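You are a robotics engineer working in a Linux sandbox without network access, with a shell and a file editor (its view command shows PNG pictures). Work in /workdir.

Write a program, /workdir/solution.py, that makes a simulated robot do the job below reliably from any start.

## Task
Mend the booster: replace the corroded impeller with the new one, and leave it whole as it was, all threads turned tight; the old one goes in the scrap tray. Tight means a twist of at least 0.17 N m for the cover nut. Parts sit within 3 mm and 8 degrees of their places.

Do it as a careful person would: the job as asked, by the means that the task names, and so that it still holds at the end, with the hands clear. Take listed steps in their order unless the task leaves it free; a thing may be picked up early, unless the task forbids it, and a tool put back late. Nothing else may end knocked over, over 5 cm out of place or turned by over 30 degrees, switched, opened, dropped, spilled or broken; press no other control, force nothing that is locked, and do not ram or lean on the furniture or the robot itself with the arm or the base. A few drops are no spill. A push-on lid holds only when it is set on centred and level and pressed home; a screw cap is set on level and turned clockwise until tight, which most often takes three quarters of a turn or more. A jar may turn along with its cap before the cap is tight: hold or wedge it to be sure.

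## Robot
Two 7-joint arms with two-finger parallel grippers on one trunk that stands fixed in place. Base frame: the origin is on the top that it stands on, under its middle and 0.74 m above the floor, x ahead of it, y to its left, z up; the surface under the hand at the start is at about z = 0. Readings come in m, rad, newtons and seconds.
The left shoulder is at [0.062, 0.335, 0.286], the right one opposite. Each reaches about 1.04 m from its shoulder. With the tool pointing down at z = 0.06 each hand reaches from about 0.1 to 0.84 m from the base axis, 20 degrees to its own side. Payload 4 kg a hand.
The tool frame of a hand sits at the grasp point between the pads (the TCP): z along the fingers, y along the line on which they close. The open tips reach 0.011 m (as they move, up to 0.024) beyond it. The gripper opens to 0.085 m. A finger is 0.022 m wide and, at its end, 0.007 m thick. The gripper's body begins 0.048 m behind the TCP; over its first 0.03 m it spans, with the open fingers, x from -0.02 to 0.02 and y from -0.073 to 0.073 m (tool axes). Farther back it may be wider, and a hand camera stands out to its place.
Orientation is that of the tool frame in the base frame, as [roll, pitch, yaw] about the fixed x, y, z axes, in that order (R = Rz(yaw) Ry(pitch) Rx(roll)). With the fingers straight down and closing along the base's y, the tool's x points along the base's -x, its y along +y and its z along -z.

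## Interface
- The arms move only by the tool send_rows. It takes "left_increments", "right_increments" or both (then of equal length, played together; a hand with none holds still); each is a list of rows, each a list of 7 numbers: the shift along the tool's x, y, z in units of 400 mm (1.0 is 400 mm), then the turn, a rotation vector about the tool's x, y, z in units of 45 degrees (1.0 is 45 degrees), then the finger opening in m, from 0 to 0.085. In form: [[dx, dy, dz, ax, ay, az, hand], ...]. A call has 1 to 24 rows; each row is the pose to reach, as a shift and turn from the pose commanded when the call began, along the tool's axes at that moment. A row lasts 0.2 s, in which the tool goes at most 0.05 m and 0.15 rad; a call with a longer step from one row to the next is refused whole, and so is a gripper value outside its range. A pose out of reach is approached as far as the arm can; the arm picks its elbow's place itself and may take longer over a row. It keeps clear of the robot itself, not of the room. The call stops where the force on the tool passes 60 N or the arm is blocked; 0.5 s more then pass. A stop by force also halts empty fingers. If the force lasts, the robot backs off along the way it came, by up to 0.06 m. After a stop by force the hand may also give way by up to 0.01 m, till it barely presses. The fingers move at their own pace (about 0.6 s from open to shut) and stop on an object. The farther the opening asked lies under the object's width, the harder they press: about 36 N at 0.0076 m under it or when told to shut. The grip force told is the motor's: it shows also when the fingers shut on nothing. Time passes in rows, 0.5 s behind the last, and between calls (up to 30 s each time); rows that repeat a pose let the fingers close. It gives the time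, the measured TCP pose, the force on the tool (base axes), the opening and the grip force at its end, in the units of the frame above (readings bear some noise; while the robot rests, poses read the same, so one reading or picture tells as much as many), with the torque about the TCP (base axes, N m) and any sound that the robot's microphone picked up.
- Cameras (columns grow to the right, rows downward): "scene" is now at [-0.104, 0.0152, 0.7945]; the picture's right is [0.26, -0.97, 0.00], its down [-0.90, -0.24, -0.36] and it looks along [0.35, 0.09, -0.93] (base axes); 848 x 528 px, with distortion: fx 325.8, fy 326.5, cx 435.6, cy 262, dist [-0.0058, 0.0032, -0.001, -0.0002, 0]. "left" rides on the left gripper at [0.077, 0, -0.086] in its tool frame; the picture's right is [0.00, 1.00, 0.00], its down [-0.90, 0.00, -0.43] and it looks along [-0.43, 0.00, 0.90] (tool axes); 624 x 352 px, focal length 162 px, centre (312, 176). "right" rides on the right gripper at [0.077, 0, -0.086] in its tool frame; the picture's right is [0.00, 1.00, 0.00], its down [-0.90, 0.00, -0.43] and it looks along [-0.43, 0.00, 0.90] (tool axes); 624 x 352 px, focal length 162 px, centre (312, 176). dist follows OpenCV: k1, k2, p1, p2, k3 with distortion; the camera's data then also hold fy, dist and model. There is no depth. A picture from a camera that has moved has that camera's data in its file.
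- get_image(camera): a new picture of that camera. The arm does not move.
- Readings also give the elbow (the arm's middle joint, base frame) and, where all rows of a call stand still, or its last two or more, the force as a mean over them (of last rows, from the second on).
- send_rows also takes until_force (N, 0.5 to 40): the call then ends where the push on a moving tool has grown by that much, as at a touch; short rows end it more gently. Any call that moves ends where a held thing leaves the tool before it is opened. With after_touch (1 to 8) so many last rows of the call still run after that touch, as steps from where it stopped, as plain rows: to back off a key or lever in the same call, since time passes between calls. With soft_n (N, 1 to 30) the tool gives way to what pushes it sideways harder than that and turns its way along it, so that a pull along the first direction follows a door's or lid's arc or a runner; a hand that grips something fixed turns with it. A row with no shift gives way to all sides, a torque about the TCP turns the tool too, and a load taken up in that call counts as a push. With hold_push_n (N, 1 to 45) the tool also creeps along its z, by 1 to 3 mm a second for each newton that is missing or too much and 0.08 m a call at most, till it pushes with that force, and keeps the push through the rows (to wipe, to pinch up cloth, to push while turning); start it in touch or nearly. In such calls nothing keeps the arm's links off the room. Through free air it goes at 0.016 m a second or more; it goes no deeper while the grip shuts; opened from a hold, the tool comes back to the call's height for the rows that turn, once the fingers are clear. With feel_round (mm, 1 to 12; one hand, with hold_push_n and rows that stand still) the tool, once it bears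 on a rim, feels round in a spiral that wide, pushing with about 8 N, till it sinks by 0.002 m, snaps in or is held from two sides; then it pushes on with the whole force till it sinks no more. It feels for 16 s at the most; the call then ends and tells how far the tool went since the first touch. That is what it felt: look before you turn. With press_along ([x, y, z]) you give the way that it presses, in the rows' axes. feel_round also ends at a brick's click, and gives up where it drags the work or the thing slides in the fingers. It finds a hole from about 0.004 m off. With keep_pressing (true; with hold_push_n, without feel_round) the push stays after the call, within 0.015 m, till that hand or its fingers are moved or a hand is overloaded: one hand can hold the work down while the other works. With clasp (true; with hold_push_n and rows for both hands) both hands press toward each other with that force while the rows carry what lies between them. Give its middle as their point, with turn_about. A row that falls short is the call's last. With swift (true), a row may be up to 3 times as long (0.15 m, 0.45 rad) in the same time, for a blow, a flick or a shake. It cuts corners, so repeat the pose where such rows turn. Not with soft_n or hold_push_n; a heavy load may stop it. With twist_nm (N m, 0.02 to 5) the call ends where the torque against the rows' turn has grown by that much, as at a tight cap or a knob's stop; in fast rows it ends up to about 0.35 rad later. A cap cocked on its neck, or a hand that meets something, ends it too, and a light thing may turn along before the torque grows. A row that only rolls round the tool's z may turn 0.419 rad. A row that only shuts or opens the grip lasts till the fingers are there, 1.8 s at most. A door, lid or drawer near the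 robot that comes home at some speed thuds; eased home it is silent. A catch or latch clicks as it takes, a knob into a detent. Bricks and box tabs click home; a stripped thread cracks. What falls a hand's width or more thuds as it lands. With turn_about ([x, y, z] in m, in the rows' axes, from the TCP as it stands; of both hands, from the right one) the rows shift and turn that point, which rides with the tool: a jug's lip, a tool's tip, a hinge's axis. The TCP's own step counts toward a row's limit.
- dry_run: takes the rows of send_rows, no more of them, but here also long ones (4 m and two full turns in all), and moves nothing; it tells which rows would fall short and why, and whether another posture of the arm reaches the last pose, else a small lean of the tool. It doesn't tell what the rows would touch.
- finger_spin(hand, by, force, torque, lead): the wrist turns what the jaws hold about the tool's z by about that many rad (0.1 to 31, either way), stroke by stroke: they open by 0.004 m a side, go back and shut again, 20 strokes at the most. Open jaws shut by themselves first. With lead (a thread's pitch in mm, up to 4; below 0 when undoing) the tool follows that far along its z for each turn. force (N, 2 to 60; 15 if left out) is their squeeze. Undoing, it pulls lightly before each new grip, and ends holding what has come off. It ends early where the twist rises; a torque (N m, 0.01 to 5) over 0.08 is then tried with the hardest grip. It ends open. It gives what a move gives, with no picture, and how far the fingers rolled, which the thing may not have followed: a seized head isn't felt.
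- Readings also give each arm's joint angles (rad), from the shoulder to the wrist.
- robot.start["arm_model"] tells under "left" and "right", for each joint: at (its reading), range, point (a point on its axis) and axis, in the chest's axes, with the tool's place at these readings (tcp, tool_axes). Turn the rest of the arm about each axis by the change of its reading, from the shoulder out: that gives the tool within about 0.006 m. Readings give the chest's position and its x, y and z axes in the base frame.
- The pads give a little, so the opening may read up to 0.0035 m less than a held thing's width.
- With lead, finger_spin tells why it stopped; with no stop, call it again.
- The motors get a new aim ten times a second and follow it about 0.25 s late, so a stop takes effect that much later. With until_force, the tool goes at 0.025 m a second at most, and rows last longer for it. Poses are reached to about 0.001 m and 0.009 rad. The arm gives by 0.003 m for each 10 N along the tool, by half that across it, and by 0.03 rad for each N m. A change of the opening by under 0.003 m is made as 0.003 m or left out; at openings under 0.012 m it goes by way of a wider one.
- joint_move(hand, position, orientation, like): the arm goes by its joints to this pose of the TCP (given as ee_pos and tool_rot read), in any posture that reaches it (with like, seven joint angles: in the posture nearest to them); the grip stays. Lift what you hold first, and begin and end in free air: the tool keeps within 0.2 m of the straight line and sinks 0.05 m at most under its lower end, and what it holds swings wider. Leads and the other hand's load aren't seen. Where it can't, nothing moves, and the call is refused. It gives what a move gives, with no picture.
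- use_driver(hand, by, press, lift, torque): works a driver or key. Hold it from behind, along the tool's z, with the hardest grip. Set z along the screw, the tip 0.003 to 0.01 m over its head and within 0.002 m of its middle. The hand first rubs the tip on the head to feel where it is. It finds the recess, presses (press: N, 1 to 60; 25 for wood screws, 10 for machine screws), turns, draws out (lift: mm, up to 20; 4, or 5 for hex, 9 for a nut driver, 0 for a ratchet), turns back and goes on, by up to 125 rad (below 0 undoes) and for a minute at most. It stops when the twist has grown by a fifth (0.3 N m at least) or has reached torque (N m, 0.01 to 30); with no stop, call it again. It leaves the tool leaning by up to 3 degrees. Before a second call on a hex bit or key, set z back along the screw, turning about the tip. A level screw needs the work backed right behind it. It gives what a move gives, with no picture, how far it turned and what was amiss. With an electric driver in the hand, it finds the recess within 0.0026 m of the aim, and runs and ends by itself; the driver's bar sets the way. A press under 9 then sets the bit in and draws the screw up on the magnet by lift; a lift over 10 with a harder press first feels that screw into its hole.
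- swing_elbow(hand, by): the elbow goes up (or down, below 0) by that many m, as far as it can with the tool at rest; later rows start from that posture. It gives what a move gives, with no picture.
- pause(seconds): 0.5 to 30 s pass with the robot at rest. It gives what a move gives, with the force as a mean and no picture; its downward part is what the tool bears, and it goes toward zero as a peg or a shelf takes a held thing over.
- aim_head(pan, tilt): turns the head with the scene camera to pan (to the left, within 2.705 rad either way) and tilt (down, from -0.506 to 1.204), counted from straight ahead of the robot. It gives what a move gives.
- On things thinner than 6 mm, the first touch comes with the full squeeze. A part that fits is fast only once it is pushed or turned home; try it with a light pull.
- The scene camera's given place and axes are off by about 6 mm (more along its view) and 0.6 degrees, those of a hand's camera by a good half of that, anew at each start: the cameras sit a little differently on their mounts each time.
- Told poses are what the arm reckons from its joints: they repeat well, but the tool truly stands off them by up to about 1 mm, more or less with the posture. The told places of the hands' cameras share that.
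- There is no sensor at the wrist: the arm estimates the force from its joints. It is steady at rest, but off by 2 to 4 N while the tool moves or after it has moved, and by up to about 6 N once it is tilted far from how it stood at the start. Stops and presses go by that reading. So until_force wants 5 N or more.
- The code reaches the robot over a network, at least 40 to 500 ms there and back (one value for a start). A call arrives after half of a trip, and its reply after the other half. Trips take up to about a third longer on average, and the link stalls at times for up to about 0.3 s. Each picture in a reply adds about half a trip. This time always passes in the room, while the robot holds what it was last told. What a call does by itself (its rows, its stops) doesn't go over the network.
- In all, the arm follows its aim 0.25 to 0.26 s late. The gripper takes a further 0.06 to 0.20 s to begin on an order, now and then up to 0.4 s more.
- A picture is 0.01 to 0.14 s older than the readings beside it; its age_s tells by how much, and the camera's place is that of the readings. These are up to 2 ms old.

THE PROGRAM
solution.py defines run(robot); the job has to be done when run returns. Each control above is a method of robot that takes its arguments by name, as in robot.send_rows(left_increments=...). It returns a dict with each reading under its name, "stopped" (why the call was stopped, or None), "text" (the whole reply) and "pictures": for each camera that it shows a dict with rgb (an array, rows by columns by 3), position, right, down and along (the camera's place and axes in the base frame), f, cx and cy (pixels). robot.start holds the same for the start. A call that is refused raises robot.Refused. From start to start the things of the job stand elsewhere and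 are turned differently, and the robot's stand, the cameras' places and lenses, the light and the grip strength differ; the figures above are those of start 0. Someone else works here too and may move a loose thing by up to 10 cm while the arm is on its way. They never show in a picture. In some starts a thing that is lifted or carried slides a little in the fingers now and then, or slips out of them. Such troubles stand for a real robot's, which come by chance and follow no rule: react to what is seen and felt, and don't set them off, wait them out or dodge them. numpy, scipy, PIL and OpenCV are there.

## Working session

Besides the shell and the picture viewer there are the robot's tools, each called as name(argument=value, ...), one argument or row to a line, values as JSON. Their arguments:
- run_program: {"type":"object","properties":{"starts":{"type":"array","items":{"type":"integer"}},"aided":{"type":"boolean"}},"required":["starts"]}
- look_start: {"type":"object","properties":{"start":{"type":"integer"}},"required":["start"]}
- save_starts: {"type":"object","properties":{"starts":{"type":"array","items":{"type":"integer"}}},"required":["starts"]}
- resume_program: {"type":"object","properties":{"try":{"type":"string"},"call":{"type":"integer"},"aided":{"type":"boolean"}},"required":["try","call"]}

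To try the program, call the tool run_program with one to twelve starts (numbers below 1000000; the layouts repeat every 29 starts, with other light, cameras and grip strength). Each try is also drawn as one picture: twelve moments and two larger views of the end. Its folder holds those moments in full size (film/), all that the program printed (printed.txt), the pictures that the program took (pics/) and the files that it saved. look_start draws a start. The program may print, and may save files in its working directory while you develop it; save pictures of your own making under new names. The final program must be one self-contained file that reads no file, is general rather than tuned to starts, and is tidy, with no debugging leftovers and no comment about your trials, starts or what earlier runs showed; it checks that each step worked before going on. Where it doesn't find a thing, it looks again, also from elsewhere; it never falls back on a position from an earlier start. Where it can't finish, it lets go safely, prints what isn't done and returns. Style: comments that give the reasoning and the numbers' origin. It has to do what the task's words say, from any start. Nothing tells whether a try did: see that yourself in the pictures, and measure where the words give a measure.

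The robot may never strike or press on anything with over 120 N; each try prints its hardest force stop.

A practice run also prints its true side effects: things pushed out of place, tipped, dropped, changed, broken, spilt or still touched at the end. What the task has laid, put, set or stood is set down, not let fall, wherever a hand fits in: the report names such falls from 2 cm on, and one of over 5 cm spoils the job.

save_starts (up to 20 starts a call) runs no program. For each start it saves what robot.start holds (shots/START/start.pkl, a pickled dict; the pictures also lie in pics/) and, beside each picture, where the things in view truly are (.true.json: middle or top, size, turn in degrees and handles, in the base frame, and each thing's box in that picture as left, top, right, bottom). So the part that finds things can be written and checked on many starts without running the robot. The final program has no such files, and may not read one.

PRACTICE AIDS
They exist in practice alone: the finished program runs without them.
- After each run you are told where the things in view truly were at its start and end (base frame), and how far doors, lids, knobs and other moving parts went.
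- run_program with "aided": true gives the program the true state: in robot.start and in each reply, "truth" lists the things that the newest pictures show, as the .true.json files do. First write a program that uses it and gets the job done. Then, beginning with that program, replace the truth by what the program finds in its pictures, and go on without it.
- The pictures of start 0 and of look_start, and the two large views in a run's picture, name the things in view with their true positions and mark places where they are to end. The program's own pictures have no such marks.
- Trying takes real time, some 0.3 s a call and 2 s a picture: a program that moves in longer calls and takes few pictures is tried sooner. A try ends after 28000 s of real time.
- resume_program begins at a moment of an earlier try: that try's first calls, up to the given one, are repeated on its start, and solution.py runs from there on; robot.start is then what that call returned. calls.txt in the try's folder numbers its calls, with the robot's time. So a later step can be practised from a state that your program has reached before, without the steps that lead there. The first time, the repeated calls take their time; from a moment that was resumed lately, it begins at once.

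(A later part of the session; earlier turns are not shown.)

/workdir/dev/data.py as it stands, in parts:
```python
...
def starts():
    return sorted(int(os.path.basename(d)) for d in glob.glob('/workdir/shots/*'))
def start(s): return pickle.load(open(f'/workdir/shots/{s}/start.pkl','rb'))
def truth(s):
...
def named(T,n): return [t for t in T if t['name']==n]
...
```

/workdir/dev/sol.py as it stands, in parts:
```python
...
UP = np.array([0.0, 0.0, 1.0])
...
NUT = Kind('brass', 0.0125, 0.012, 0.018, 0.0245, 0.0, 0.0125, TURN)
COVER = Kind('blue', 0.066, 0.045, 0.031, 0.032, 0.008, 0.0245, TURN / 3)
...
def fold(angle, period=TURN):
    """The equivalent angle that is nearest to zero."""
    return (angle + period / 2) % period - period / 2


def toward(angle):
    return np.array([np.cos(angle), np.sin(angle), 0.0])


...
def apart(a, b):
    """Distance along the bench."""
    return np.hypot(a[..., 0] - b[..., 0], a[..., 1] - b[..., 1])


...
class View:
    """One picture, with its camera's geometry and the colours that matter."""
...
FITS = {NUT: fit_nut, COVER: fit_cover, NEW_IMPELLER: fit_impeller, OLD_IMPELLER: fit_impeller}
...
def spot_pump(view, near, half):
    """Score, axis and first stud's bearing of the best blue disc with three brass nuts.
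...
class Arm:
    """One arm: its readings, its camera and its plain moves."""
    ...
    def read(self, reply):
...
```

```bash
cd /workdir && sed -n 1,340p src/d_job.py
```

```text
# ---------------------------------------------------------------- the job

def slant(part, pose):
    """The lean at which a part that is taken at this pose will be upright."""
    x, _, z = part.axis @ pose.axes
    return np.arctan2(x, -z)


def grasp_pose(part, heading, lean=0.0, by_disc=False):
    """Where the tool takes a part, by its handle or else across its disc."""
    def overhang(angle):
        # The fingertips end 5.3 mm past the pads' spot and are 22 mm wide; 2.5 mm is spare.
        return 0.0053 * np.cos(angle) + 0.011 * abs(np.sin(angle)) + 0.0025

    kind, pose = part.kind, Pose(part.centre, heading, lean)
    spot = part.on_axis(kind.ledge / 2 if by_disc else
                        max(kind.hold, kind.ledge + overhang(slant(part, pose))))
    spot[2] = max(spot[2], part.base + overhang(lean))
    return replace(pose, point=spot - PAD_SPOT * pose.axes[:, 2])


class Job:
    """The steps of the job. Each starts with an empty hand and may be tried again."""

    def __init__(self, robot):
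        self.robot = robot
        self.arms = [Arm(robot, side) for side in ('left', 'right')]
        self.worker = self.arm = self.bench = None
        self.nuts = [Part(f'{which} nut', NUT) for which in ('first', 'second', 'third')]
        self.cover = Part('cover', COVER)
        self.old = Part('corroded impeller', OLD_IMPELLER)
        self.new = Part('new impeller', NEW_IMPELLER)
        self.tray = Part('scrap tray', TRAY)
        self.parts = [*self.nuts, self.cover, self.old, self.new, self.tray]
        self.seats = {}     # for each part of the pump, a copy as it sits in its place
        self.strays = set()
        self.bad_grasps = []

    # -------- finding the pump and getting to know the bench

    def views_of_room(self):
        """The start's pictures, then more from the head and the hands for as long as asked."""
        for picture in self.robot.start['pictures'].values():
            yield View(picture)
        for pan in (0.0, 0.9, -0.9):
            self.robot.aim_head(pan=pan, tilt=1.1)
            yield View(self.robot.get_image(camera='scene')['pictures']['scene'])
        for arm in self.arms:
            for bearing in (1.0, 0.2, -0.6):
                point = at_height(arm.shoulder + 0.42 * toward(arm.sign * bearing), 0.42)
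                arm.follow(arm.line(arm.pose, Pose(point, arm.neutral(point))))
                yield arm.look()
            arm.park()

    def find_pump(self):
        """Find the pump, give it to the nearer arm, and see it again from straight above."""
        for arm in self.arms:
            arm.park()
        for view in self.views_of_room():
            score, axis, _ = spot_pump(view, 0.3 * toward(0), 0.9)
            if score < 0.6:
                continue
            self.worker = self.arm = arm = min(self.arms, key=lambda a: apart(a.shoulder, axis))
            arm.follow(arm.line(arm.pose, Pose(at_height(axis, OVERVIEW), arm.neutral(axis))))
            view = arm.look()
            score, axis, yaw = spot_pump(view, axis, 0.08)
            if score > 0.6:
                return view, axis, yaw
        raise Trouble('the pump is nowhere in sight')

    def survey(self):
        """Measure the pump, calibrate the hand camera, map the bench, find the loose things."""
        overview, axis, yaw = self.find_pump()
        arm, views = self.arm, []
        for winding in np.linspace(TWIST, -TWIST, 4):
            # At this height the fingertips pass 15 mm over the cover's knob.
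            arm.follow(arm.line(arm.pose, Pose(at_height(axis, 0.22), arm.neutral(axis) + winding)))
            views.append(arm.look())
        arm.follow(arm.line(arm.pose, arm.pose.at_height(OVERVIEW)))
        self.axis, yaw, arm.mount, misfit = calibrate(views, axis, yaw)
        if misfit > 0.5:
            raise Trouble('the nuts could not be measured')
        overview.set_mount(arm.mount)

        def blue_toward(bearing):
            ends = [at_height(self.axis, 0.14) + 0.072 * toward(bearing + s) for s in (-0.35, 0.35)]
            return sum(view.sample(view.colours['blue'], np.array(ends)).sum() for view in views)

        # The pipes point away from one of the studs.
        self.pipes = max(yaw + TURN / 2 + np.arange(3) * TURN / 3, key=blue_toward)
        self.bench = Bench(self.axis, self.pipes, [a.shoulder for a in self.arms], self.parts)
        # The cover's first ear is the one opposite the camera at the most natural heading.
        yaw = arm.unwound(yaw + TURN / 2, self.axis, TURN / 3) + TURN / 2
        for nut, stud in zip(self.nuts, circle(STUD_CIRCLE, 3, yaw)):
            self.note_seat(nut, self.axis + stud, NUT_SEAT, 0.0)
        self.note_seat(self.cover, self.axis, COVER_SEAT, yaw)
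        self.note_seat(self.old, self.axis, IMPELLER_SEAT, self.pipes)
        self.seats[self.new] = replace(self.old, kind=NEW_IMPELLER)

        self.views = [overview, *views]
        for pose in self.lookouts(self.axis, 0.17):
            arm.follow(arm.line(arm.pose, pose))
            self.views.append(arm.look())
        for part in (self.tray, self.new):
            part.centre = self.best_spot(part, self.views)
        self.bench.carve(self.views)
        for part in (self.tray, self.new):
            if part.centre is None and not self.search(part):
                raise Trouble(f'the {part.name} is nowhere in sight')

    def note_seat(self, part, point, base, yaw):
        part.centre, part.yaw = at_height(point, base + part.kind.height / 2), yaw
        self.seats[part] = replace(part)

    def seated(self, part):
        return part in self.seats and np.array_equal(part.centre, self.seats[part].centre)

    def lookouts(self, centre, radius):
        """High poses round a point that the arm reaches well clear of the head's post."""
        points = at_height(centre, OVERVIEW) + circle(radius, 6 if radius else 1)
        poses = [Pose(point, self.arm.neutral(point)) for point in points]
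        poses = [pose for pose in poses if self.arm.reaches(pose, 0.01) and pose.point[0] > 0.1
                 and apart(pose.point, self.arm.shoulder) > 0.12]
        return sorted(poses, key=lambda pose: pose.heading)

    def look_at(self, point, distance, winding=0.0, ahead=0.0):
        """A picture with the point about this far beyond the TCP, or None if out of reach."""
        poses, costs = [], []
        for more, lean, turn in product((0, 0.07, 0.15), (0, 0.35, -0.35), (0, 0.5, -0.5)):
            pose = Pose(point, self.arm.neutral(point) + winding + turn, lean)
            poses.append(pose.moved(-pose.axes @ (ahead, 0, distance + more)))
            costs.append(0.1 * more + 0.01 * abs(lean) + 0.01 * abs(turn))
        pose = self.choose(poses, costs, self.arm.opening)
        if pose is None:
            return None
        self.travel(pose)
        return self.arm.look()

    # -------- finding loose parts

    def alike(self, part):
        return [other for other in self.bench.known([part]) if other.kind.colour == part.kind.colour]

    def behind_pump(self, view, points):
        low = points[..., 2] < COVER_SEAT - 0.02
        return low & view.in_line(points, self.axis, 0.068, (0.03, 0.08, 0.13, 0.176))

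    def patches(self, view, part, cells, step):
        """Where in a level grid this view may show the part, other known things left out."""
        visible = view.sample(view.open, cells) * ~self.behind_pump(view, cells)
        for other in self.alike(part):
            ends = other.centre[2] + np.array([-0.5, 0.5]) * other.kind.height
            visible[view.in_line(cells, other.centre, other.kind.radius + 0.002, ends)] = 0
        return patch_scores(view, part.kind, cells, step, visible)

    def best_spot(self, part, views, misses=()):
        """The spot, on the bench or on the pump, on which two views agree best.

        Printed pictures and things at other heights shift from view to view.
        """
        step, best, spot = 0.004, 0.45, None
        for floor, half in ((0.0, SURVEYED), (NUT_SEAT, 0.08 + 1.2 * part.kind.radius + 0.02)):
            cells = grid(at_height(self.axis, floor + part.kind.height / 2), half, step)
            scores = np.sort([self.patches(view, part, cells, step) for view in views], axis=0)[-2]
            if floor:
                scores[apart(cells, self.axis) > 0.085] = 0
            for miss in misses:
                scores[np.linalg.norm(cells - miss, axis=-1) < 0.02] = 0
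            if scores.max() > best:
                best, spot = scores.max(), cells[peak(scores)]
        return spot

    def search(self, part):
        """Look for a part from above, round where it was last, then ever farther out."""
        last = self.axis if part.centre is None else part.centre
        views, misses = [], []
        for centre, radius in ((last, 0), (last, 0.1), (self.axis, 0.2), (self.axis, 0.4)):
            for pose in self.lookouts(centre, radius):
                if not self.arm.can_follow(self.route(pose, WIDE)):
                    continue
                self.travel(pose, WIDE)
                views.append(self.arm.look())
                spot = self.best_spot(part, views, misses) if len(views) > 2 else None
                if spot is None:
                    continue
                part.centre, part.tip = spot, np.zeros(3)
                self.bench.carve(self.views + views)
                if part is self.tray or self.study(part):
                    return True
                misses.append(spot)
        return False

    def study(self, part):
        """See a part from all round, to tell just where it lies and how it is tipped."""
        views = [self.look_at(part.centre, 0.1, winding, -0.02) for winding in (2.1, 0.7, -0.7, -2.1)]
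        views = [view for view in views if view and not self.behind_pump(view, part.centre)]
        found = len(views) > 1 and fit_lie(views, part, self.alike(part))
        if found:
            part.centre = found.centre - UP * min(found.base, 0)
            part.yaw, part.tip = found.yaw, found.tip
        return bool(found)

    def spot_again(self, part, view):
        """Update a part's place from one close view. Somebody may have moved it by 0.1 m."""
        step = 0.002
        cells = grid(part.centre, 0.13 + 1.2 * part.kind.radius, step)
        scores = self.patches(view, part, cells, step)
        best = peak(scores - apart(cells, part.centre))
        if scores[best] < 0.45:
            return False
        # The score is flat on top, so take the middle of its plateau.
        plateau = (scores > 0.9 * scores[best]) & (apart(cells, cells[best]) < part.kind.body)
        part.centre = cells[plateau].mean(axis=0)
        return True

    # -------- carrying

    def route(self, goal, opening):
        """Up, across and down, no higher than it takes to pass 2 cm clear of everything."""
        arm, start = self.arm, self.arm.pose
        lowest = max(start.point[2], goal.point[2])
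        for z in np.arange(lowest, max(lowest, OVERVIEW) + 0.05, 0.02):
            over_start, over_goal = arm.raised(start, z), arm.raised(goal, z)
            across = arm.line(over_start, over_goal)
            if (all(arm.reaches(pose) for pose in across)
                    and self.bench.clearance(across, opening, arm.hold).min() > 0.02):
                break
        # The arm cuts corners unless it dwells at them.
        return (arm.line(start, over_start) + [over_start] + across + [over_goal]
                + arm.line(over_goal, goal))

    def travel(self, goal, opening=None):
        if opening is not None:
            self.arm.opening = opening
        self.arm.follow(self.route(goal, self.arm.opening))

    def choose(self, poses, costs, opening, but=()):
        """The cheapest of these poses, counting tight room as a cost, that the arm can take."""
        arm = self.arm
        usable = [k for k, pose in enumerate(poses)
                  if arm.reaches(pose) and abs(arm.winding(pose)) <= TWIST]
        gaps = self.bench.clearance([poses[k] for k in usable], opening, but=but) if usable else []
        ranked = sorted((costs[k] - min(gap, 0.025), k)
                        for k, gap in zip(usable, gaps) if gap > 0.002)
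        for _, k in ranked[:25]:
            above = poses[k].moved(UP * HOVER)
            if arm.can_follow(self.route(above, opening) + arm.line(above, poses[k])):
                return poses[k]
        return None

    def plan_grasp(self, part):
        """The pose at which to take a part and the width to expect, or None for no way.

        The hand leans where it has to, as near the arm's own foot, or to share the turn
        that a tipped part needs between taking it and setting it down.
        """
        arm, kind, poses, costs = self.arm, part.kind, [], []
        by_disc = kind.ledge and 2 * kind.body < WIDE - PLAY and part.axis[2] < 0.6
        width = 2 * kind.body if by_disc else kind.width
        if kind is COVER and part not in self.strays:
            # With one ear opposite the camera all three holes show past the fingers.
            headings = part.yaw + TURN / 2 + np.arange(3) * TURN / 3
        else:
            headings = np.arctan2(part.axis[1], part.axis[0]) + np.arange(24) * TURN / 24
        for lean, sign, heading in product(LEANS, (1, -1), headings):
            pose = grasp_pose(part, arm.unwound(heading, part.centre), sign * lean, by_disc)
            askew, left = abs(part.axis @ pose.axes[:, 1]), slant(part, pose)
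            if kind is not NUT and (askew > 0.35 or abs(left) > 0.7 and not by_disc):
                continue
            cost = 0.002 * abs(arm.winding(pose)) + 0.01 * (not arm.reaches(pose, 0.012))
            cost += 0.012 * (lean > 0) + 0.025 * (lean ** 2 + left ** 2 * (part is not self.old))
            cost += 0.1 * askew + 0.015 * (kind is COVER and heading != headings[0])
            cost += 0.05 * sum(np.linalg.norm(bad.point - pose.point) < 0.02
                               and abs(bad.axes[:, 1] @ pose.axes[:, 1]) > 0.9
                               for bad in self.bad_grasps)
            poses.append(pose)
            costs.append(cost)
        but = [part, self.tray] if self.in_tray(part) else [part]
        grasp = self.choose(poses, costs, width + PLAY + 0.006, but)
        return grasp and (grasp, width)

    def in_tray(self, part):
        return apart(part.centre, self.tray.centre) < TRAY.body

    def pick(self, part):
        """Take an upright part from the bench, looking at it again from just above."""
        for _ in range(4):
            plan, planned = self.plan_grasp(part), replace(part)
            if not plan:
                raise Astray(part, 'lies where the hand cannot get at it')
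            grasp, width = plan
            self.travel(grasp.moved(UP * HOVER), width + PLAY + 0.01)
            view = self.arm.look()
            seen = self.spot_again(part, view) and measure(view, part, 0.008)
            if seen:
                part.centre, part.yaw = seen.centre, seen.yaw
            turned = part.yaw - planned.yaw if part.kind is COVER else 0.0
            if apart(part.centre, planned.centre) > 0.012 or abs(turned) > 0.15:
                continue
            if not seen:
                break
            return self.grip(part, grasp_pose(part, grasp.heading + turned, grasp.lean), width)
        raise Astray(part, 'does not stand where it was seen')

    def retrieve(self, part):
        """Find a stray part, take it as it lies and set it down well.

        The other arm fetches what the working arm cannot see or reach.
        """
        if part is self.tray:
            if self.search(part):
                return self.strays.discard(part)
            raise Trouble('the scrap tray is nowhere in sight')
        for arm in sorted(self.arms, key=lambda arm: arm is not self.worker):
            self.use(arm)
            plan = self.search(part) and self.plan_grasp(part)
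            if plan:
                grasp, width = plan
                self.travel(grasp.moved(UP * HOVER), width + PLAY + 0.006)
                self.grip(part, grasp, width)
                return self.lay_in_tray() if part is self.old and arm is self.worker else self.put_aside()
        raise Trouble(f'the {part.name} is lost or out of reach')

    def use(self, arm):
        if arm is not self.arm:
            self.arm.park()
            self.arm = arm

    def grip(self, part, grasp, width):
        """Come down on a part, shut the fingers, and note how it sits in them."""
        arm = self.arm
        self.bad_grasps.append(grasp)
        arm.settle(grasp.moved(UP * 0.03))
        if arm.touch_down(grasp.point[2], force=10):
            if arm.pose.point[2] > grasp.point[2] + 0.004:
                raise Astray(part, 'is not clear for the fingers')
            arm.shift_up(0.003)
        arm.set_fingers(SHUT)
        if abs(arm.width - width) > 0.007:
            raise Astray(part, 'is not between the fingers')
```

```bash
cd /workdir && sed -n 341,680p src/d_job.py; cat dev/data.py dev/lg.sh dev/drops.py
```

```text
        self.bad_grasps.pop()
        # The pads have centred it on the closing line.
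        across = arm.axes[:, 1]
        centre = part.centre - across * (across @ (part.centre - arm.pose.point))
        self.take(part, replace(part, centre=centre), slant(part, grasp))

    def take(self, part, seen, lean=0.0):
        pose = self.arm.pose
        self.arm.hold = Hold(part, self.arm.axes.T @ (seen.centre - pose.point),
                             seen.yaw - pose.heading, lean)

    def see_in_hand(self, shift, turn):
        """The part in the hand as a picture shows it, unless it is further off than this."""
        expected = self.arm.hold.carried(self.arm.pose)
        seen = measure(self.arm.look(), expected, 0.004)
        if (not seen or apart(seen.centre, expected.centre) > shift
                or expected.kind is not NUT and abs(seen.yaw - expected.yaw) > turn):
            raise Trouble(f'the {expected.name} slid in the fingers')
        return seen

    def check_hold(self):
        """One picture cannot tell a slide down from one aside, so either calls for a new grip."""
        self.see_in_hand(0.0013, 0.05)

    def release(self):
        """Let go of a part that rests on something, and rise clear of it."""
        arm, hold = self.arm, self.arm.hold
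        now, arm.hold = hold.carried(arm.pose), None
        hold.part.centre, hold.part.yaw, hold.part.tip = now.centre, now.yaw, np.zeros(3)
        self.strays.discard(hold.part)
        arm.set_fingers(arm.width + PLAY)
        arm.shift_up(HOVER)

    def set_down(self, spots, costs, leans, but=()):
        """Lower the part by touch at the best of these spots and let go. Returns whether it did.

        A part that is still tipped, but past its balance, rolls upright as it is let go.
        """
        arm, hold = self.arm, self.arm.hold
        poses, totals = [], []
        for lean in leans:
            rise = UP * hold.resting(lean)
            for (spot, cost), winding in product(zip(spots, costs), np.linspace(-2.1, 2.1, 7)):
                poses.append(hold.pose_for(spot + rise, arm.neutral(spot) + winding, lean))
                totals.append(cost + 0.002 * abs(winding - arm.winding(arm.pose) / 2)
                              + 0.1 * abs(lean - hold.lean))
        pose = self.choose(poses, totals, arm.width + PLAY, [hold.part, *but])
        if pose is None:
            return False
        self.travel(pose.moved(UP * 0.04))
        touched = arm.touch_down(pose.point[2] - 0.01, force=6)
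        # A part that has slid hangs up to some 8 mm lower than it is thought to.
        if touched and arm.pose.point[2] < pose.point[2] + 0.012:
            self.release()
            hold.part.centre[2] = spots[0][2] + hold.part.kind.height / 2
            return True
        arm.shift_up(0.04)
        return False

    def put_aside(self):
        """Stand the part in the hand on bare bench near the pump, with room to take it again."""
        bench, hold = self.bench, self.arm.hold
        cells = bench.cells[::2, ::2]
        room = bench.room_round([hold.part])[::2, ::2] - hold.part.kind.radius
        # Ahead of the pump is best: what falls on the way then rolls away from the bench's edge.
        costs = 0.06 * apart(cells, self.axis + 0.1 * toward(0)) - 0.5 * np.minimum(room, 0.04)
        usable = (room > 0.01) & (cells[..., 0] > 0.08)
        for arm in (self.arm, self.worker):
            usable &= (apart(cells, arm.shoulder) > 0.285) & (apart(cells, arm.shoulder) < 0.62)
        leans = {np.clip(hold.lean, -lean, lean) for lean in LEANS[3:]}
        for _ in range(4):
            best = np.argsort(costs[usable])[:150]
            if self.set_down(cells[usable][best], costs[usable][best], leans):
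                return
            usable &= apart(cells, self.arm.pose.point) > 0.06
        raise Trouble(f'there is no room to put the {hold.part.name} down')

    def bring(self, part, heading=None):
        """Carry a part from the bench to just above its seat, turned to fit it."""
        arm, seat = self.arm, self.seats[part]
        self.pick(part)
        if abs(arm.hold.lean) > 0.01:
            self.put_aside()
            self.pick(part)
        self.take(part, self.see_in_hand(0.004, np.inf))
        if heading is None:
            # The cover goes back the way round that it was, if the wrist allows.
            heading = arm.unwound(seat.yaw - arm.hold.yaw, self.axis)
            if part is not self.cover or abs(heading - arm.neutral(self.axis)) > 1.8:
                heading = arm.unwound(heading, self.axis, part.kind.period)
        self.travel(arm.hold.pose_for(seat.centre + UP * 0.05, heading))
        self.check_hold()
        return heading

    # -------- the nuts

    def stroke(self, nut):
        """The widest range of headings through which the hand can turn this nut."""
        seat = self.seats[nut]
        headings = self.arm.neutral(seat.centre) + np.linspace(-2.25, 2.25, 46)
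        gaps = self.bench.clearance([grasp_pose(seat, heading) for heading in headings],
                                    NUT.width + PLAY, but=self.parts, pump=False)
        runs, count = ndimage.label(gaps > 0.008)
        if count == 0:
            raise Trouble(f'there is no room to turn the {nut.name}')
        free = headings[runs == np.argmax(np.bincount(runs)[1:]) + 1]
        return free[0], free[-1]

    def comes_free(self):
        """Pull 4 mm. A loose nut comes along; one on its thread holds the hand with some 12 N."""
        arm, before = self.arm, self.arm.pose.point[2]
        arm.shift_up(0.004)
        if arm.pose.point[2] - before > 0.001 and arm.force[2] > -6:
            return True
        arm.shift_up(-0.004)
        return False

    def unscrew(self, nut):
        """Turn a nut off its stud, with a light pull before each new grip, and put it aside."""
        if not self.seated(nut):
            return
        arm, (first, last) = self.arm, self.stroke(nut)
        grasp = grasp_pose(nut, first)
        self.travel(grasp.moved(UP * 0.035), NUT.width + PLAY)
        arm.settle(grasp.moved(UP * 0.02))
        if arm.touch_down(grasp.point[2], force=10):
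            raise Trouble(f'the fingers met something above the {nut.name}')
        arm.settle(grasp)
        for _ in np.arange(0, 1.5 * THREAD_TURNS * TURN, last - first):
            arm.roll(first - last, SHUT, PITCH)
            if arm.empty:
                raise Astray(nut, 'is gone from its stud')
            if self.comes_free():
                self.take(nut, replace(nut, centre=nut.centre + arm.pose.point - grasp.point))
                return self.put_aside()
            arm.roll(last - first, NUT.width + PLAY)
        raise Trouble(f'the {nut.name} does not come off')

    def start_nut(self, nut, first, last):
        """Stand a nut on its stud and turn it till the thread holds it."""
        arm, seat = self.arm, self.seats[nut]
        self.bring(nut, last)
        start = seat.centre + UP * THREAD_TURNS * PITCH
        for shift in [np.zeros(3), *circle(0.002, 3)]:
            pose = arm.hold.pose_for(start + shift, last)
            arm.settle(pose.moved(UP * 0.008))
            if not arm.touch_down(pose.point[2] - 0.004, force=6):
                continue
            arm.shift_up(-0.0015)   # presses with about 5 N
            arm.roll(last - first, SHUT, PITCH)
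            arm.shift_up(0.0015)
            if not self.comes_free():
                arm.hold, nut.centre = None, seat.centre
                return
            arm.shift_up(0.008)
        raise Trouble(f'the {nut.name} does not take the thread')

    def is_tight(self):
        """Twist the nut a little and open the fingers, to see what twist the wrist sheds.

        The reading's offset drops out of that, which leaves it true to about 0.03 N m; the
        job asks for 0.17. How much the pads pass on before they slip depends on how they
        meet the nut's twelve lobes, so the steps cover more than one lobe.
        """
        for _ in range(10):
            self.arm.roll(0.07, SHUT, PITCH)
            twist = self.arm.twist
            self.arm.set_fingers(NUT.width + PLAY)
            if twist - self.arm.twist > 0.24:
                return True
        return False

    def screw_on(self, nut):
        """Start a nut, run it down stroke by stroke, and prove that it is tight."""
        arm, seat, (first, last) = self.arm, self.seats[nut], self.stroke(nut)
        if self.seated(nut):
            turns = THREAD_TURNS
            self.travel(grasp_pose(seat, last).moved(UP * 0.035), NUT.width + PLAY)
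        else:
            self.start_nut(nut, first, last)
            turns = (last - first) / TURN

        arm.roll(arm.pose.heading - last, NUT.width + PLAY)
        arm.settle(grasp_pose(seat, last).moved(UP * max(THREAD_TURNS - turns, 0) * PITCH))
        while turns < 2 * THREAD_TURNS:
            # The reading scatters by some 0.15 N m, so a lower stop would end free strokes.
            stopped = arm.roll(last - first, SHUT, PITCH, twist_nm=0.35)
            turns += (last - arm.pose.heading) / TURN
            if stopped or turns > THREAD_TURNS + 0.3:
                arm.roll(arm.pose.heading - (first + last) / 2 - 0.3, NUT.width + PLAY)
                if self.is_tight():
                    arm.shift_up(0.035)
                    return
            arm.roll(arm.pose.heading - last, NUT.width + PLAY)
        raise Trouble(f'the {nut.name} does not get tight')

    # -------- the cover and the impellers

    def draw_off(self, part, heading):
        """Grip a part in its seat and lift it slowly off the studs or the shaft."""
        self.grip(part, grasp_pose(part, heading), part.kind.width)
        self.arm.shift_up(0.03, step=0.005)

    def lift_cover(self):
        if self.seated(self.cover):
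            heading = self.arm.unwound(self.cover.yaw + TURN / 2, self.axis)
            self.travel(grasp_pose(self.cover, heading).moved(UP * 0.035), COVER.width + PLAY)
            self.draw_off(self.cover, heading)
            self.put_aside()

    def lay_in_tray(self):
        """The tray is loose too, so see it again before the impeller goes into it."""
        for _ in range(3):
            # From this far, and this far ahead, it shows whole above the fingers and their load.
            before, view = self.tray.centre, self.look_at(self.tray.centre, 0.2, ahead=0.03)
            if not view or not self.spot_again(self.tray, view):
                raise Astray(self.tray, 'is not where it was')
            if apart(self.tray.centre, before) < 0.03:
                floor = at_height(self.tray.centre, TRAY_FLOOR)
                if self.set_down([floor], [0.0], [self.arm.pose.lean], but=[self.tray]):
                    return
        raise Trouble('the corroded impeller could not be laid in the tray')

    def scrap_old(self):
        """Draw the corroded impeller off the shaft, lay it in the tray, and see that it is in."""
        arm, old = self.arm, self.old
        if self.seated(old):
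            heading = arm.unwound(old.yaw, self.axis, TURN / 4)
            self.travel(grasp_pose(old, heading).moved(UP * 0.035), old.kind.width + PLAY)
            seen = measure(arm.look(), old, 0.003)
            if not seen:
                raise Trouble('the corroded impeller is not to be seen in the pump')
            # Its bore shows how the shaft stands. Square to the pump is the finer measure.
            if abs(seen.yaw - old.yaw) > 0.06:
                self.seats[self.new].yaw = seen.yaw
            self.draw_off(old, heading)
            self.lay_in_tray()
        elif not self.in_tray(old):
            self.pick(old)
            self.lay_in_tray()
        if not (self.spot_again(old, self.look_at(old.centre, 0.1) or arm.look())
                and self.in_tray(old)):
            raise Astray(old, 'is not to be seen in the tray')

    def fit(self, part):
        """Lower the new impeller onto the shaft, or the cover onto the studs.

        Both go in from about 1.2 mm and 2 degrees off. If they miss they stop 12 mm or
        more too high, and the hand tries a little turned or to one side.
        """
        arm, seat = self.arm, self.seats[part]
        heading = self.bring(part)
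        twist = 0.03 if part is self.cover else 0.06
        tries = [(np.zeros(3), turn) for turn in (0, twist, -twist)]
        tries += [(shift, 0) for shift in circle(0.0015, 6)]
        for shift, turn in tries:
            pose = arm.hold.pose_for(seat.centre + shift, heading + turn)
            arm.settle(pose.moved(UP * 0.021))
            arm.touch_down(pose.point[2] - 0.004, force=8)
            if arm.pose.point[2] < pose.point[2] + 0.003:
                self.release()
                part.centre = seat.centre
                return
            arm.shift_up(0.006)
            self.check_hold()
        raise Trouble(f'the {part.name} does not go home')

    # -------- the whole

    def back_off(self):
        """After a mishap: get the hand empty and free, without letting anything fall."""
        arm = self.arm
        if self.bench is None:
            return
        if arm.hold:
            # It may be the arm's posture that is in the way.
            try:
                self.put_aside()
            except Astray:
                raise
            except Trouble:
                arm.park()
                self.put_aside()
        else:
            arm.set_fingers(max(arm.opening, arm.width + PLAY))
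            arm.park()

    def steps(self):
        yield 'find the pump, the new impeller and the tray', self.survey
        for nut in self.nuts:
            yield f'take the {nut.name} off', lambda nut=nut: self.unscrew(nut)
        yield 'take the cover off', self.lift_cover
        yield 'lay the corroded impeller in the tray', self.scrap_old
        for part in (self.new, self.cover):
            yield f'fit the {part.name}', lambda part=part: self.fit(part)
        for nut in self.nuts:
            yield f'screw the {nut.name} tight', lambda nut=nut: self.screw_on(nut)

    def attempt(self, step):
        """Try a step till it works. Returns None, or the last trouble if it never does."""
        trouble = None
        for _ in range(10):
            try:
                if trouble:
                    self.back_off()
                for part in list(self.strays):
                    self.retrieve(part)
                self.use(self.worker)
                return step()
            except (Trouble, self.robot.Refused) as error:
                trouble = error
                if isinstance(error, Astray):
                    self.strays.add(error.part)
        return trouble


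def run(robot):
    job = Job(robot)
    steps = list(job.steps())
    for number, (_, step) in enumerate(steps):
        trouble = job.attempt(step)
        if trouble:
            print(f'Stopped, as {trouble}. Not done:', '; '.join(n for n, _ in steps[number:]))
            with suppress(Trouble, robot.Refused):
                job.back_off()
            break
    else:
        print('The booster is mended.')
    if job.arm:
        job.arm.park()
import pickle,json,glob,os,numpy as np,cv2
def starts():
    return sorted(int(os.path.basename(d)) for d in glob.glob('/workdir/shots/*'))
def start(s): return pickle.load(open(f'/workdir/shots/{s}/start.pkl','rb'))
def truth(s):
    th={}
    for k in (s,s%29,s%29+29):
        for c in ['scene','left','right']:
            f=f'/workdir/shots/{k}/pics/000_{c}.true.json'
            if os.path.exists(f):
                for t in json.load(open(f))['things']:
                    th[(t['name'],tuple(t.get('centre',t.get('top'))))]=t
    return list(th.values())
def named(T,n): return [t for t in T if t['name']==n]
def pic(run,n):
    f=sorted(glob.glob(f'/workdir/runs/{run}/pics/{n:03d}_*.png'))[0]
    d=json.load(open(f[:-3]+'json'));d={k:(np.array(v) if isinstance(v,list) else v) for k,v in d.items()}
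    d['rgb']=cv2.imread(f)[:,:,::-1].copy();return d
def rundir(run):
    return glob.glob(f'/workdir/runs/{run}')[0]
def picmap(run):
    d=rundir(run)
    calls=[int(l.split()[0]) for l in open(d+'/log.txt') if ' pic ' in l]
    files=[f for f in sorted(glob.glob(d+'/pics/*.png'),key=lambda f:int(os.path.basename(f).split('_')[0])) if not os.path.basename(f).startswith('000')]
    return dict(zip(calls,files))
def cpic(run,call):
    f=picmap(run)[call]
    d=json.load(open(f[:-3]+'json'));d={k:(np.array(v) if isinstance(v,list) else v) for k,v in d.items()}
    d['rgb']=cv2.imread(f)[:,:,::-1].copy();return d
def mount(run):
    import re
    for l in open(rundir(run)+'/log.txt'):
        if 'calibrate' in l:
            a=re.findall(r'array\(\[([^\]]*)\]',l);return np.array([float(x) for x in a[1].split(',')])
#!/bin/bash
# lg.sh run from to
awk -v a=$2 -v b=$3 '$1>=a && $1<=b' /workdir/runs/$1/log.txt | sed "s/ el 0\.[0-9]*//; s/stopped in row \([0-9]*\) (\w* hand): \(.\{0,30\}\).*/STOP \1 \2/; s/ q7 [-0-9.]*//; s/  */ /g; s/'//g" | cut -c1-${4:-170}
import sys,glob,pickle,re,numpy as np
for d in sorted(sum([glob.glob('/workdir/runs/%s_start*'%a) for a in sys.argv[1:]],[])):
    L=open(d+'/log.txt').read().split('\n');T=pickle.load(open(d+'/truths.pkl','rb'))
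    for i,l in enumerate(L):
        if '!!' in l and 'Dropped' in l:
            n=int(l.split()[0]);nm='cover nut' if ' nut' in l else 'pump cover' if 'cover' in l else 'new impeller' if 'new' in l else 'corroded impeller'
            g=[x for x in L[:i] if ' go ' in x][-2:]
            print(d[-7:],n,nm)
            for x in g: print('    ',re.sub(r' +',' ',re.sub(r' F \[.*?\] Tz \S+| q7 \S+ el \S+','',x))[:130])
            seen={}
            for c,t in T:
                if n<c<n+25:
                    for k in t or []:
                        if k['name']==nm: seen[tuple(k['centre'])]=(k['yaw'],k.get('tilt'))
            print('    ',seen)
```

```bash
cd /workdir && cat > dev/harness.py <<'EOF'



# ======================= DEV HARNESS
import pickle as _pk, traceback as _tb, time as _time
_INJECT=__INJECT__
_ST={'truth':None,'clock':0,'n':0,'pics':[],'depth':0,'job':None,'path':0,'lie':[]}
np.set_printoptions(precision=4,suppress=True,linewidth=200)
def _log(*a):
    with open('log.txt','a') as f: f.write('%4d %6.1f '%(_ST['n'],_ST['clock'])+' '*_ST['depth']+' '.join(str(x) for x in a)+'\n')
def _fmt(x):
    if isinstance(x,Part): return '<%s %s %.1f%s>'%(x.name,None if x.centre is None else np.round(x.centre,4),np.degrees(x.yaw),' axis %s'%np.round(x.axis,2) if x.tip.any() else '')
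    if isinstance(x,Pose): return '(%s h%.2f l%.2f)'%(np.round(x.point,3),x.heading,x.lean)
    if isinstance(x,(float,np.floating)): return '%.3f'%x
    if isinstance(x,(list,View,set)): return '..'
    if isinstance(x,Arm): return x.side
    if isinstance(x,np.ndarray) and x.size>6: return '..'
    if isinstance(x,tuple): return '('+','.join(_fmt(y) for y in x)+')'
    return str(x)
_NAMES={'cover':'pump cover'}
def _true(part):
    n='cover nut' if part.kind is NUT else _NAMES.get(part.name,part.name)
    T=[t for t in (_ST['truth'] or []) if t['name']==n and 'centre' in t]
    if not T or part.centre is None: return 'no truth'
    t=min(T,key=lambda t:np.linalg.norm(np.array(t['centre'])-part.centre));c=np.array(t['centre'])
    if part.kind is COVER: c=c+0.0107*toward(np.radians(t['yaw']+90))
    return 'TRUE d=%s yaw %s tilt %s'%(np.round((part.centre-c)*1e3,1),t['yaw'],t.get('tilt'))
def _wrap(cls,name,after=None):
    f=getattr(cls,name)
    def g(self,*a,**k):
        if cls is Job: _ST['job']=self
        _log('>',name,*[_fmt(x) for x in a]);_ST['depth']+=1
        try: r=f(self,*a,**k)
        except (Trouble,_ST['Refused']) as e:
            if not getattr(e,'_seen',0):
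                e._seen=1;_log('!!',name,type(e).__name__,e);print('!!',_ST['n'],name,e)
            raise
        finally: _ST['depth']-=1
        if r is not None or after: _log('<',name,_fmt(r),after(self,*a) if after else '')
        return r
    setattr(cls,name,g)
for _n in 'survey search pick grip check_hold see_in_hand put_aside set_down unscrew start_nut is_tight screw_on lift_cover scrap_old lay_in_tray fit back_off plan_grasp stroke comes_free best_spot retrieve final_check'.split():
    if hasattr(Job,_n): _wrap(Job,_n)
_wrap(Job,'spot_again',lambda s,p,v:_fmt(p)+_true(p))
_wrap(Job,'study',lambda s,p:_fmt(p)+_true(p))
_wrap(Arm,'park')
_m=measure
def measure(view,part,reach):
    t0=part.centre+UP*part.kind.height/2
    top,yaw,c=FITS[part.kind](view,t0,reach);r=_m(view,part,reach)
    _log('measure',part.name,'c=%.2f'%c,'d',np.round((top-t0)[:2]*1e3,2),'dyaw %.1f'%np.degrees(fold(yaw-part.yaw,part.kind.period)),_fmt(r),_true(r or part));return r
_fl=fit_lie
def fit_lie(views,part,others):
    def pk(p): return dict(name=p.name,centre=p.centre.copy(),yaw=p.yaw,tip=p.tip.copy())
    _ST['lie'].append(dict(n=_ST['n'],part=pk(part),others=[pk(o) for o in others],calls=[v._n for v in views],widths=[v._w for v in views],mount=_ST['job'].arm.mount,axis=_ST['job'].axis,truth=_ST['truth']))
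    t=_time.process_time();r=_fl(views,part,others);_log('fit_lie',len(views),_fmt(r),'%.1fs'%(_time.process_time()-t));return r
_lk=Arm.look
def _look(self):
    v=_lk(self);v._n=_ST['n'];v._w=self.width;return v
Arm.look=_look
_c=calibrate
def calibrate(*a):
    r=_c(*a);_log('calibrate',r);return r
class _Proxy:
    def __init__(s,r):
        s._r=r;s.start=r.start;s.Refused=r.Refused
        s.rng=np.random.default_rng(int(abs(r.start['pictures']['scene']['position'][0])*1e7)+_INJECT.get('seed',0));s.hold=None;s.left=None;s.done={}
    def inject(s,k,side):
        job=_ST['job'];hold=job and job.arm and job.arm.hold
        if not hold: s.hold=None;return
        if s.hold is not hold.part:
            s.hold=hold.part;key='nut' if hold.part.kind is NUT else hold.part.name.split()[0]
            s.left=s.rng.uniform(0.05,0.2) if s.rng.random()<_INJECT.get(key,0) and s.done.get(hold.part.name,0)<_INJECT.get('max',1) else None
        if s.left is None or len(k)>1: return
        rows=np.array(k[side+'_increments']);path=np.cumsum(np.linalg.norm(np.diff(np.vstack([np.zeros(3),rows[:,:3]*0.4]),axis=0),axis=1))
        if path[-1]<s.left+0.02: s.left-=path[-1];return
        i=int(np.searchsorted(path,s.left));rows=rows[:i+3].copy();rows[i:,6]=min(job.arm.width+0.02,0.085);s.left=None
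        s.done[hold.part.name]=s.done.get(hold.part.name,0)+1
        s._r.send_rows(**{side+'_increments':rows.tolist()});_log('INJECT',hold.part.name);print('inject',hold.part.name)
        k[side+'_increments']=[[0,0,0,0,0,0,0.0]]
    def __getattr__(s,name):
        f=getattr(s._r,name)
        def g(**k):
            _ST['n']+=1
            if name=='send_rows':
                side=[x for x in k if x.endswith('increments')][0].split('_')[0]
                if _INJECT: s.inject(k,side)
            try: r=f(**k)
            except s.Refused as e:
                _log('REFUSED',name,str(e)[:300]);raise
            if name=='get_image':
                _ST['truth']=r.get('truth');_log('pic',k['camera'])
                _ST['pics'].append((_ST['n'],r.get('truth')))
            elif name=='dry_run':
                if 'fall short' in r['text']: _log('dry',r['text'][:200].replace('\n',' '))
            elif name in('send_rows','joint_move'):
                if name=='joint_move': side=k['hand'];k={side+'_increments':[],'jm':1}
                _ST['clock']=r['clock'];t=r['text']
                extra=[l[:220] for l in t.split('\n') if not l.startswith(('left','right','chest','head','clock')) and l.strip()]
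                rot=Rotation.from_euler('xyz',r[side+'_tool_rot']).as_matrix()
                _log('go',side[0],len(k[side+'_increments']),np.array(r[side+'_ee_pos']),'h%.3f'%np.arctan2(rot[0,1],-rot[1,1]),'F',r[side+'_contact_force'],'Tz',r[side+'_wrist_torque'][2],'w',r[side+'_grip_width'],r[side+'_grasp_force'],'q7',r[side+'_joint angles'][6],'el',r[side+'_elbow'][2],{a:b for a,b in k.items() if not a.endswith('increments')} or '',*extra,'Q',np.round(r[side+'_joint angles'],2).tolist())
            return r
        return g
_run=run
def run(robot):
    _ST['Refused']=robot.Refused
    try: _run(_Proxy(robot))
    except Exception:
        _log(_tb.format_exc());print(_tb.format_exc()[-600:])
    _pk.dump(_ST['pics'],open('truths.pkl','wb'));_pk.dump(_ST['lie'],open('lie.pkl','wb'));print('clock',_ST['clock'])
EOF
cat > build.sh <<'EOF'
#!/bin/bash
# build.sh [final | "<inject dict>"]
cd /workdir; cat src/[a-z]_*.py > dev/sol.py
if [ "$1" = final ]; then cp dev/sol.py solution.py; else (cat dev/sol.py; sed "s/__INJECT__/${1:-dict()}/" dev/harness.py) > solution.py; fi
python3 -c "import ast;ast.parse(open('solution.py').read())" && wc -l dev/sol.py
EOF
sed -i "s/'Dropped' in l/'slipped out' in l/" dev/drops.py
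sed -i 's/s\/ q7 \[-0-9.\]\*\/\/;/s\/ q7 [-0-9.]*\/\/; s\/ Q \\[.*\/\/;/' dev/lg.sh; cat dev/lg.sh
./build.sh; python3 -m pyflakes dev/sol.py 2>&1 | head; awk 'length>100{print FILENAME":"FNR": "length}' src/*.py; ls dev; python3 -c "import pylint" ; python3 -c "import flake8"
```

```text
#!/bin/bash
# lg.sh run from to
awk -v a=$2 -v b=$3 '$1>=a && $1<=b' /workdir/runs/$1/log.txt | sed "s/ el 0\.[0-9]*//; s/stopped in row \([0-9]*\) (\w* hand): \(.\{0,30\}\).*/STOP \1 \2/; s/ q7 [-0-9.]*//; s/ Q \[.*//; s/  */ /g; s/'//g" | cut -c1-${4:-170}
1394 dev/sol.py
python3.13: No module named pyflakes
src/a_head.py:93: 101
src/d_job.py:142: 101
src/d_job.py:195: 102
src/d_job.py:321: 106
col.py
data.py
drops.py
extra.py
harness.py
holds.py
lg.sh
sol.py
t1.py
t2.py
t3.py
t4.py
t5.py
t6.py
t7.py
t8.py
t9.py
vis0.pyTraceback (most recent call last):
  File "<string>", line 1, in <module>
    import pylint
ModuleNotFoundError: No module named 'pylint'
Traceback (most recent call last):
  File "<string>", line 1, in <module>
    import flake8
ModuleNotFoundError: No module named 'flake8'
```

```bash
cd /workdir && cat > dev/lint.py <<'EOF'
import ast,builtins,symtable,re
src=open('/workdir/dev/sol.py').read()
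tree=ast.parse(src);top=symtable.symtable(src,'s','exec')
G={s.get_name() for s in top.get_symbols() if s.is_assigned() or s.is_imported() or s.is_namespace()}
def walk(t):
    for s in t.get_symbols():
        if s.is_global() and s.is_referenced() and s.get_name() not in G and not hasattr(builtins,s.get_name()): print('undefined',s.get_name(),'in',t.get_name())
        if t.get_type()=='function' and s.is_local() and not s.is_referenced() and s.get_name() not in('_','self','.0') and not any(s.get_name() in [x.get_name() for x in c.get_symbols()] for c in t.get_children()): print('unused',s.get_name(),'in',t.get_name())
    for c in t.get_children(): walk(c)
walk(top)
for g in G:
    if len(re.findall(r'\b'+g+r'\b',src))<2 and g!='run': print('unused global',g)
defined=set()
for n in ast.walk(tree):
    if isinstance(n,ast.FunctionDef): defined.add(n.name)
    if isinstance(n,ast.Attribute) and isinstance(n.ctx,ast.Store): defined.add(n.attr)
    if isinstance(n,ast.ClassDef):
        for b in n.body:
            if isinstance(b,ast.AnnAssign): defined.add(b.target.id)
            if isinstance(b,ast.Assign): defined.add(b.targets[0].id)
used=set()
for n in ast.walk(tree):
    if isinstance(n,ast.Attribute):
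        r=n
        while isinstance(r,ast.Attribute): r=r.value
        if isinstance(r,ast.Name) and r.id in('np','cv2','ndimage','optimize','Rotation'): continue
        used.add(n.attr)
print('attrs not defined:',sorted(used-defined))
for d in defined:
    if len(re.findall(r'\b'+d+r'\b',src))<2 and not d.startswith('__') and d!='run': print('unused def',d)
for i,l in enumerate(src.split('\n')):
    if len(l)>100: print('long',i+1,l.strip()[:60])
EOF
python3 dev/lint.py
cat > dev/t10.py <<'EOF'
import sys;sys.path.insert(0,'/workdir/dev')
from data import *;from sol import *
for s in starts():
    S=start(s);T=truth(s);c=np.mean([t['centre'] for t in named(T,'cover nut')],axis=0)
    out=[]
    for k,p in S['pictures'].items():
        sc,ax,_=spot_pump(View(p),0.3*toward(0),0.9);out.append('%s %.2f %3.0f'%(k[0],sc,1e3*apart(ax,c)))
    print(s,*out,sep=' | ',end='\n' if s%2 else '      ')
EOF
time python3 dev/t10.py
```

```text
unused side in square
unused yaw in square
unused edge in square
unused near in bare_bench
unused others in fit_lie
unused score in fit_lie
unused yaws in fit_lie
unused effort in fit_lie
unused cover in spot_pump
unused nuts in spot_pump
unused reach in calibrate
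unused points in misfits
unused pitch in roll
unused but in known
unused bearing in blue_toward
attrs not defined: ['Refused', 'T', 'add', 'aim_head', 'any', 'append', 'apply', 'as_euler', 'as_matrix', 'as_rotvec', 'astype', 'discard', 'dry_run', 'fun', 'get', 'get_image', 'join', 'joint_move', 'max', 'mean', 'min', 'pop', 'ravel', 'reshape', 'send_rows', 'shape', 'size', 'sort', 'start', 'sum', 'tolist', 'values', 'x']
long 93 solids += [(ear + circle(0.012), kind.ledge) for ear in circ
long 866 return [other for other in self.bench.known([part]) if other
long 919 views = [self.look_at(part.centre, 0.1, winding, -0.02) for 
long 1045 return self.lay_in_tray() if part is self.old and arm is sel
0 | s 0.87   9 | r 0.45  13 | l 0.00 843      1 | s 0.89  11 | r 0.54   6 | l 0.31  46
2 | s 0.87   6 | r 0.89   3 | l 0.87   3      3 | s 0.79   6 | r 0.44   3 | l 0.84   3
4 | s 0.87   6 | r 0.88   8 | l 0.85   3      5 | s 0.87  15 | r 0.15 117 | l 0.00 788
6 | s 0.85  18 | r 0.00 1146 | l 0.02 935      7 | s 0.88   3 | r 0.80   3 | l 0.86   3
8 | s 0.86   3 | r 0.62  10 | l 0.34  50      9 | s 0.87  10 | r 0.33 110 | l 0.26  50
10 | s 0.87  12 | r 0.25  14 | l 0.17  43      11 | s 0.87   3 | r 0.82   3 | l 0.87   3
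12 | s 0.84   3 | r 0.85   6 | l 0.81   8      13 | s 0.88   6 | r 0.86   4 | l 0.00 792
14 | s 0.87  14 | r 0.50   9 | l 0.72   4      15 | s 0.89   4 | r 0.54  12 | l 0.00 870
16 | s 0.81   4 | r 0.79   2 | l 0.82   4      17 | s 0.83   8 | r 0.71   3 | l 0.23  50
18 | s 0.83  14 | r 0.67   3 | l 0.83   3      19 | s 0.81  12 | r 0.86   4 | l 0.87   2
20 | s 0.82   6 | r 0.85   3 | l 0.90   6      21 | s 0.00 904 | r 0.00 146 | l 0.84   3
22 | s 0.87   6 | r 0.86   6 | l 0.88   3      23 | s 0.84   6 | r 0.86   3 | l 0.25  50
24 | s 0.81   8 | r 0.57   8 | l 0.87   3      25 | s 0.86  15 | r 0.88   6 | l 0.87   3
26 | s 0.86   3 | r 0.24   3 | l 0.89   8      27 | s 0.80   6 | r 0.36  15 | l 0.83   3
28 | s 0.88  12 | r 0.85   6 | l 0.28  46      29 | s 0.88   4 | r 0.86   4 | l 0.00 835
30 | s 0.86   6 | r 0.84   2 | l 0.88   2      31 | s 0.86   3 | r 0.74   6 | l 0.81   8
32 | s 0.88   8 | r 0.86  10 | l 0.91   3      33 | s 0.82   3 | r 0.73   6 | l 0.79   3
34 | s 0.87   7 | r 0.00 1111 | l 0.00 723      35 | s 0.85   8 | r 0.56   6 | l 0.00 794
36 | s 0.78   6 | r 0.80   6 | l 0.78   6      37 | s 0.85  10 | r 0.61  12 | l 0.85   3
38 | s 0.88   8 | r 0.77   8 | l 0.34  46      39 | s 0.78   8 | r 0.55   3 | l 0.20  47
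40 | s 0.80  10 | r 0.85  10 | l 0.87   6      41 | s 0.88   3 | r 0.84   3 | l 0.86   3
42 | s 0.85   6 | r 0.86   4 | l 0.00 868      43 | s 0.91   6 | r 0.00 796 | l 0.00 872
44 | s 0.86   4 | r 0.89   6 | l 0.00 812      45 | s 0.81   7 | r 0.59   2 | l 0.19  46
46 | s 0.88  12 | r 0.84   3 | l 0.85   3      47 | s 0.89   6 | r 0.78   6 | l 0.85   6
50 | s 0.00  85 | r 0.00 176 | l 0.79   6      
real	0m29.687s
user	0m27.213s
sys	0m2.320s
```

run_program(
  starts=[0,15],
  aided=true,
)

```text
start 0: the program ran to its end; ended at 1512 s after 752 calls; force stops 0; side effects: none; picture: runs/018_start0/film.png
truly, at the start (base frame, m): new impeller middle [0.057, -0.104, 0.012], turned 173.0 degrees; pump cover middle [0.189, -0.08, 0.166], turned -90.0 degrees; cover nut middle [0.227, -0.127, 0.167], turned -90.0 degrees; cover nut middle [0.227, -0.033, 0.167], turned -90.0 degrees; cover nut middle [0.146, -0.08, 0.167], turned -90.0 degrees; booster scrap top [0.21, 0.12, 0.004], turned -90.0 degrees; leaflet middle [0.511, 0.07, 0.133], turned -99.0 degrees; thumb nut middle [0.346, -0.392, 0.008], turned -90.0 degrees; thumb nut middle [0.289, -0.392, 0.008], turned -90.0 degrees; thumb nut middle [0.232, -0.392, 0.008], turned -90.0 degrees; scrap tray middle [0.21, 0.12, 0.014], turned -90.0 degrees; green slat middle [0.323, -0.535, 0.033], turned -90.0 degrees; thumb nut middle [0.175, -0.392, 0.008], turned -90.0 degrees; white slat middle [0.365, -0.535, 0.033], turned -90.0 degrees; white slat middle [0.281, -0.535, 0.033], turned -90.0 degrees; white slat middle [0.239, -0.535, 0.033], turned -90.0 degrees
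truly, at the end (base frame, m): new impeller middle [0.2, -0.08, 0.153], turned 178.0 degrees; pump cover middle [0.189, -0.08, 0.166], turned -90.0 degrees; cover nut middle [0.227, -0.127, 0.167], turned 55.0 degrees; cover nut middle [0.227, -0.033, 0.167], turned 97.0 degrees; cover nut middle [0.146, -0.08, 0.167], turned 126.0 degrees; corroded impeller middle [0.211, 0.121, 0.016], turned -108.0 degrees; booster scrap top [0.21, 0.12, 0.004], turned -90.0 degrees; white slat middle [0.365, -0.535, 0.033], turned -90.0 degrees; green slat middle [0.323, -0.535, 0.033], turned -90.0 degrees; thumb nut middle [0.346, -0.392, 0.008], turned -90.0 degrees; white slat middle [0.281, -0.535, 0.033], turned -90.0 degrees; thumb nut middle [0.289, -0.392, 0.008], turned -90.0 degrees; white slat middle [0.239, -0.535, 0.033], turned -90.0 degrees; thumb nut middle [0.232, -0.392, 0.008], turned -90.0 degrees
!! 193 pick the new impeller lies where the hand cannot get at it
!! 251 grip the new impeller is not between the fingers
!! 308 grip the new impeller is not between the fingers
!! 369 grip the new impeller is not between the fingers
!! 404 grip the new impeller is not between the fingers
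!! 438 grip the new impeller is not between the fingers
!! 471 grip the new impeller is not between the fingers
!! 531 grip the new impeller is not between the fingers
The booster is mended.
clock 1511.7

start 15: the program ran to its end; ended at 1101 s after 530 calls; force stops 0; side effects: none; picture: runs/018_start15/film.png
truly, at the start (base frame, m): new impeller middle [0.039, -0.104, 0.012], turned 117.0 degrees; pump cover middle [0.189, -0.08, 0.166], turned -90.0 degrees; cover nut middle [0.227, -0.127, 0.167], turned -90.0 degrees; cover nut middle [0.227, -0.033, 0.167], turned -90.0 degrees; cover nut middle [0.146, -0.08, 0.167], turned -90.0 degrees; booster scrap top [0.21, 0.12, 0.004], turned -90.0 degrees; leaflet middle [0.559, 0.065, 0.133], turned -89.0 degrees; thumb nut middle [0.346, -0.392, 0.008], turned -90.0 degrees; thumb nut middle [0.289, -0.392, 0.008], turned -90.0 degrees; thumb nut middle [0.232, -0.392, 0.008], turned -90.0 degrees; white slat middle [0.365, -0.535, 0.033], turned -90.0 degrees; thumb nut middle [0.175, -0.392, 0.008], turned -90.0 degrees
truly, at the end (base frame, m): pump cover middle [0.19, -0.08, 0.166], turned -90.0 degrees; cover nut middle [0.227, -0.127, 0.167], turned 21.0 degrees; cover nut middle [0.227, -0.033, 0.167], turned 65.0 degrees; cover nut middle [0.146, -0.08, 0.167], turned 129.0 degrees; corroded impeller middle [0.211, 0.122, 0.016], turned -109.0 degrees; booster scrap top [0.21, 0.12, 0.004], turned -90.0 degrees; white slat middle [0.365, -0.535, 0.033], turned -90.0 degrees; green slat middle [0.323, -0.535, 0.033], turned -90.0 degrees; thumb nut middle [0.346, -0.392, 0.008], turned -90.0 degrees; white slat middle [0.281, -0.535, 0.033], turned -90.0 degrees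; thumb nut middle [0.289, -0.392, 0.008], turned -90.0 degrees; white slat middle [0.239, -0.535, 0.033], turned -90.0 degrees; thumb nut middle [0.232, -0.392, 0.008], turned -90.0 degrees
!! 246 start_nut the first nut slipped out of the hand
!! 303 start_nut the first nut slipped out of the hand
!! 338 set_down the first nut slipped out of the hand
!! 399 see_in_hand the first nut slid in the fingers
The booster is mended.
clock 1100.7
```

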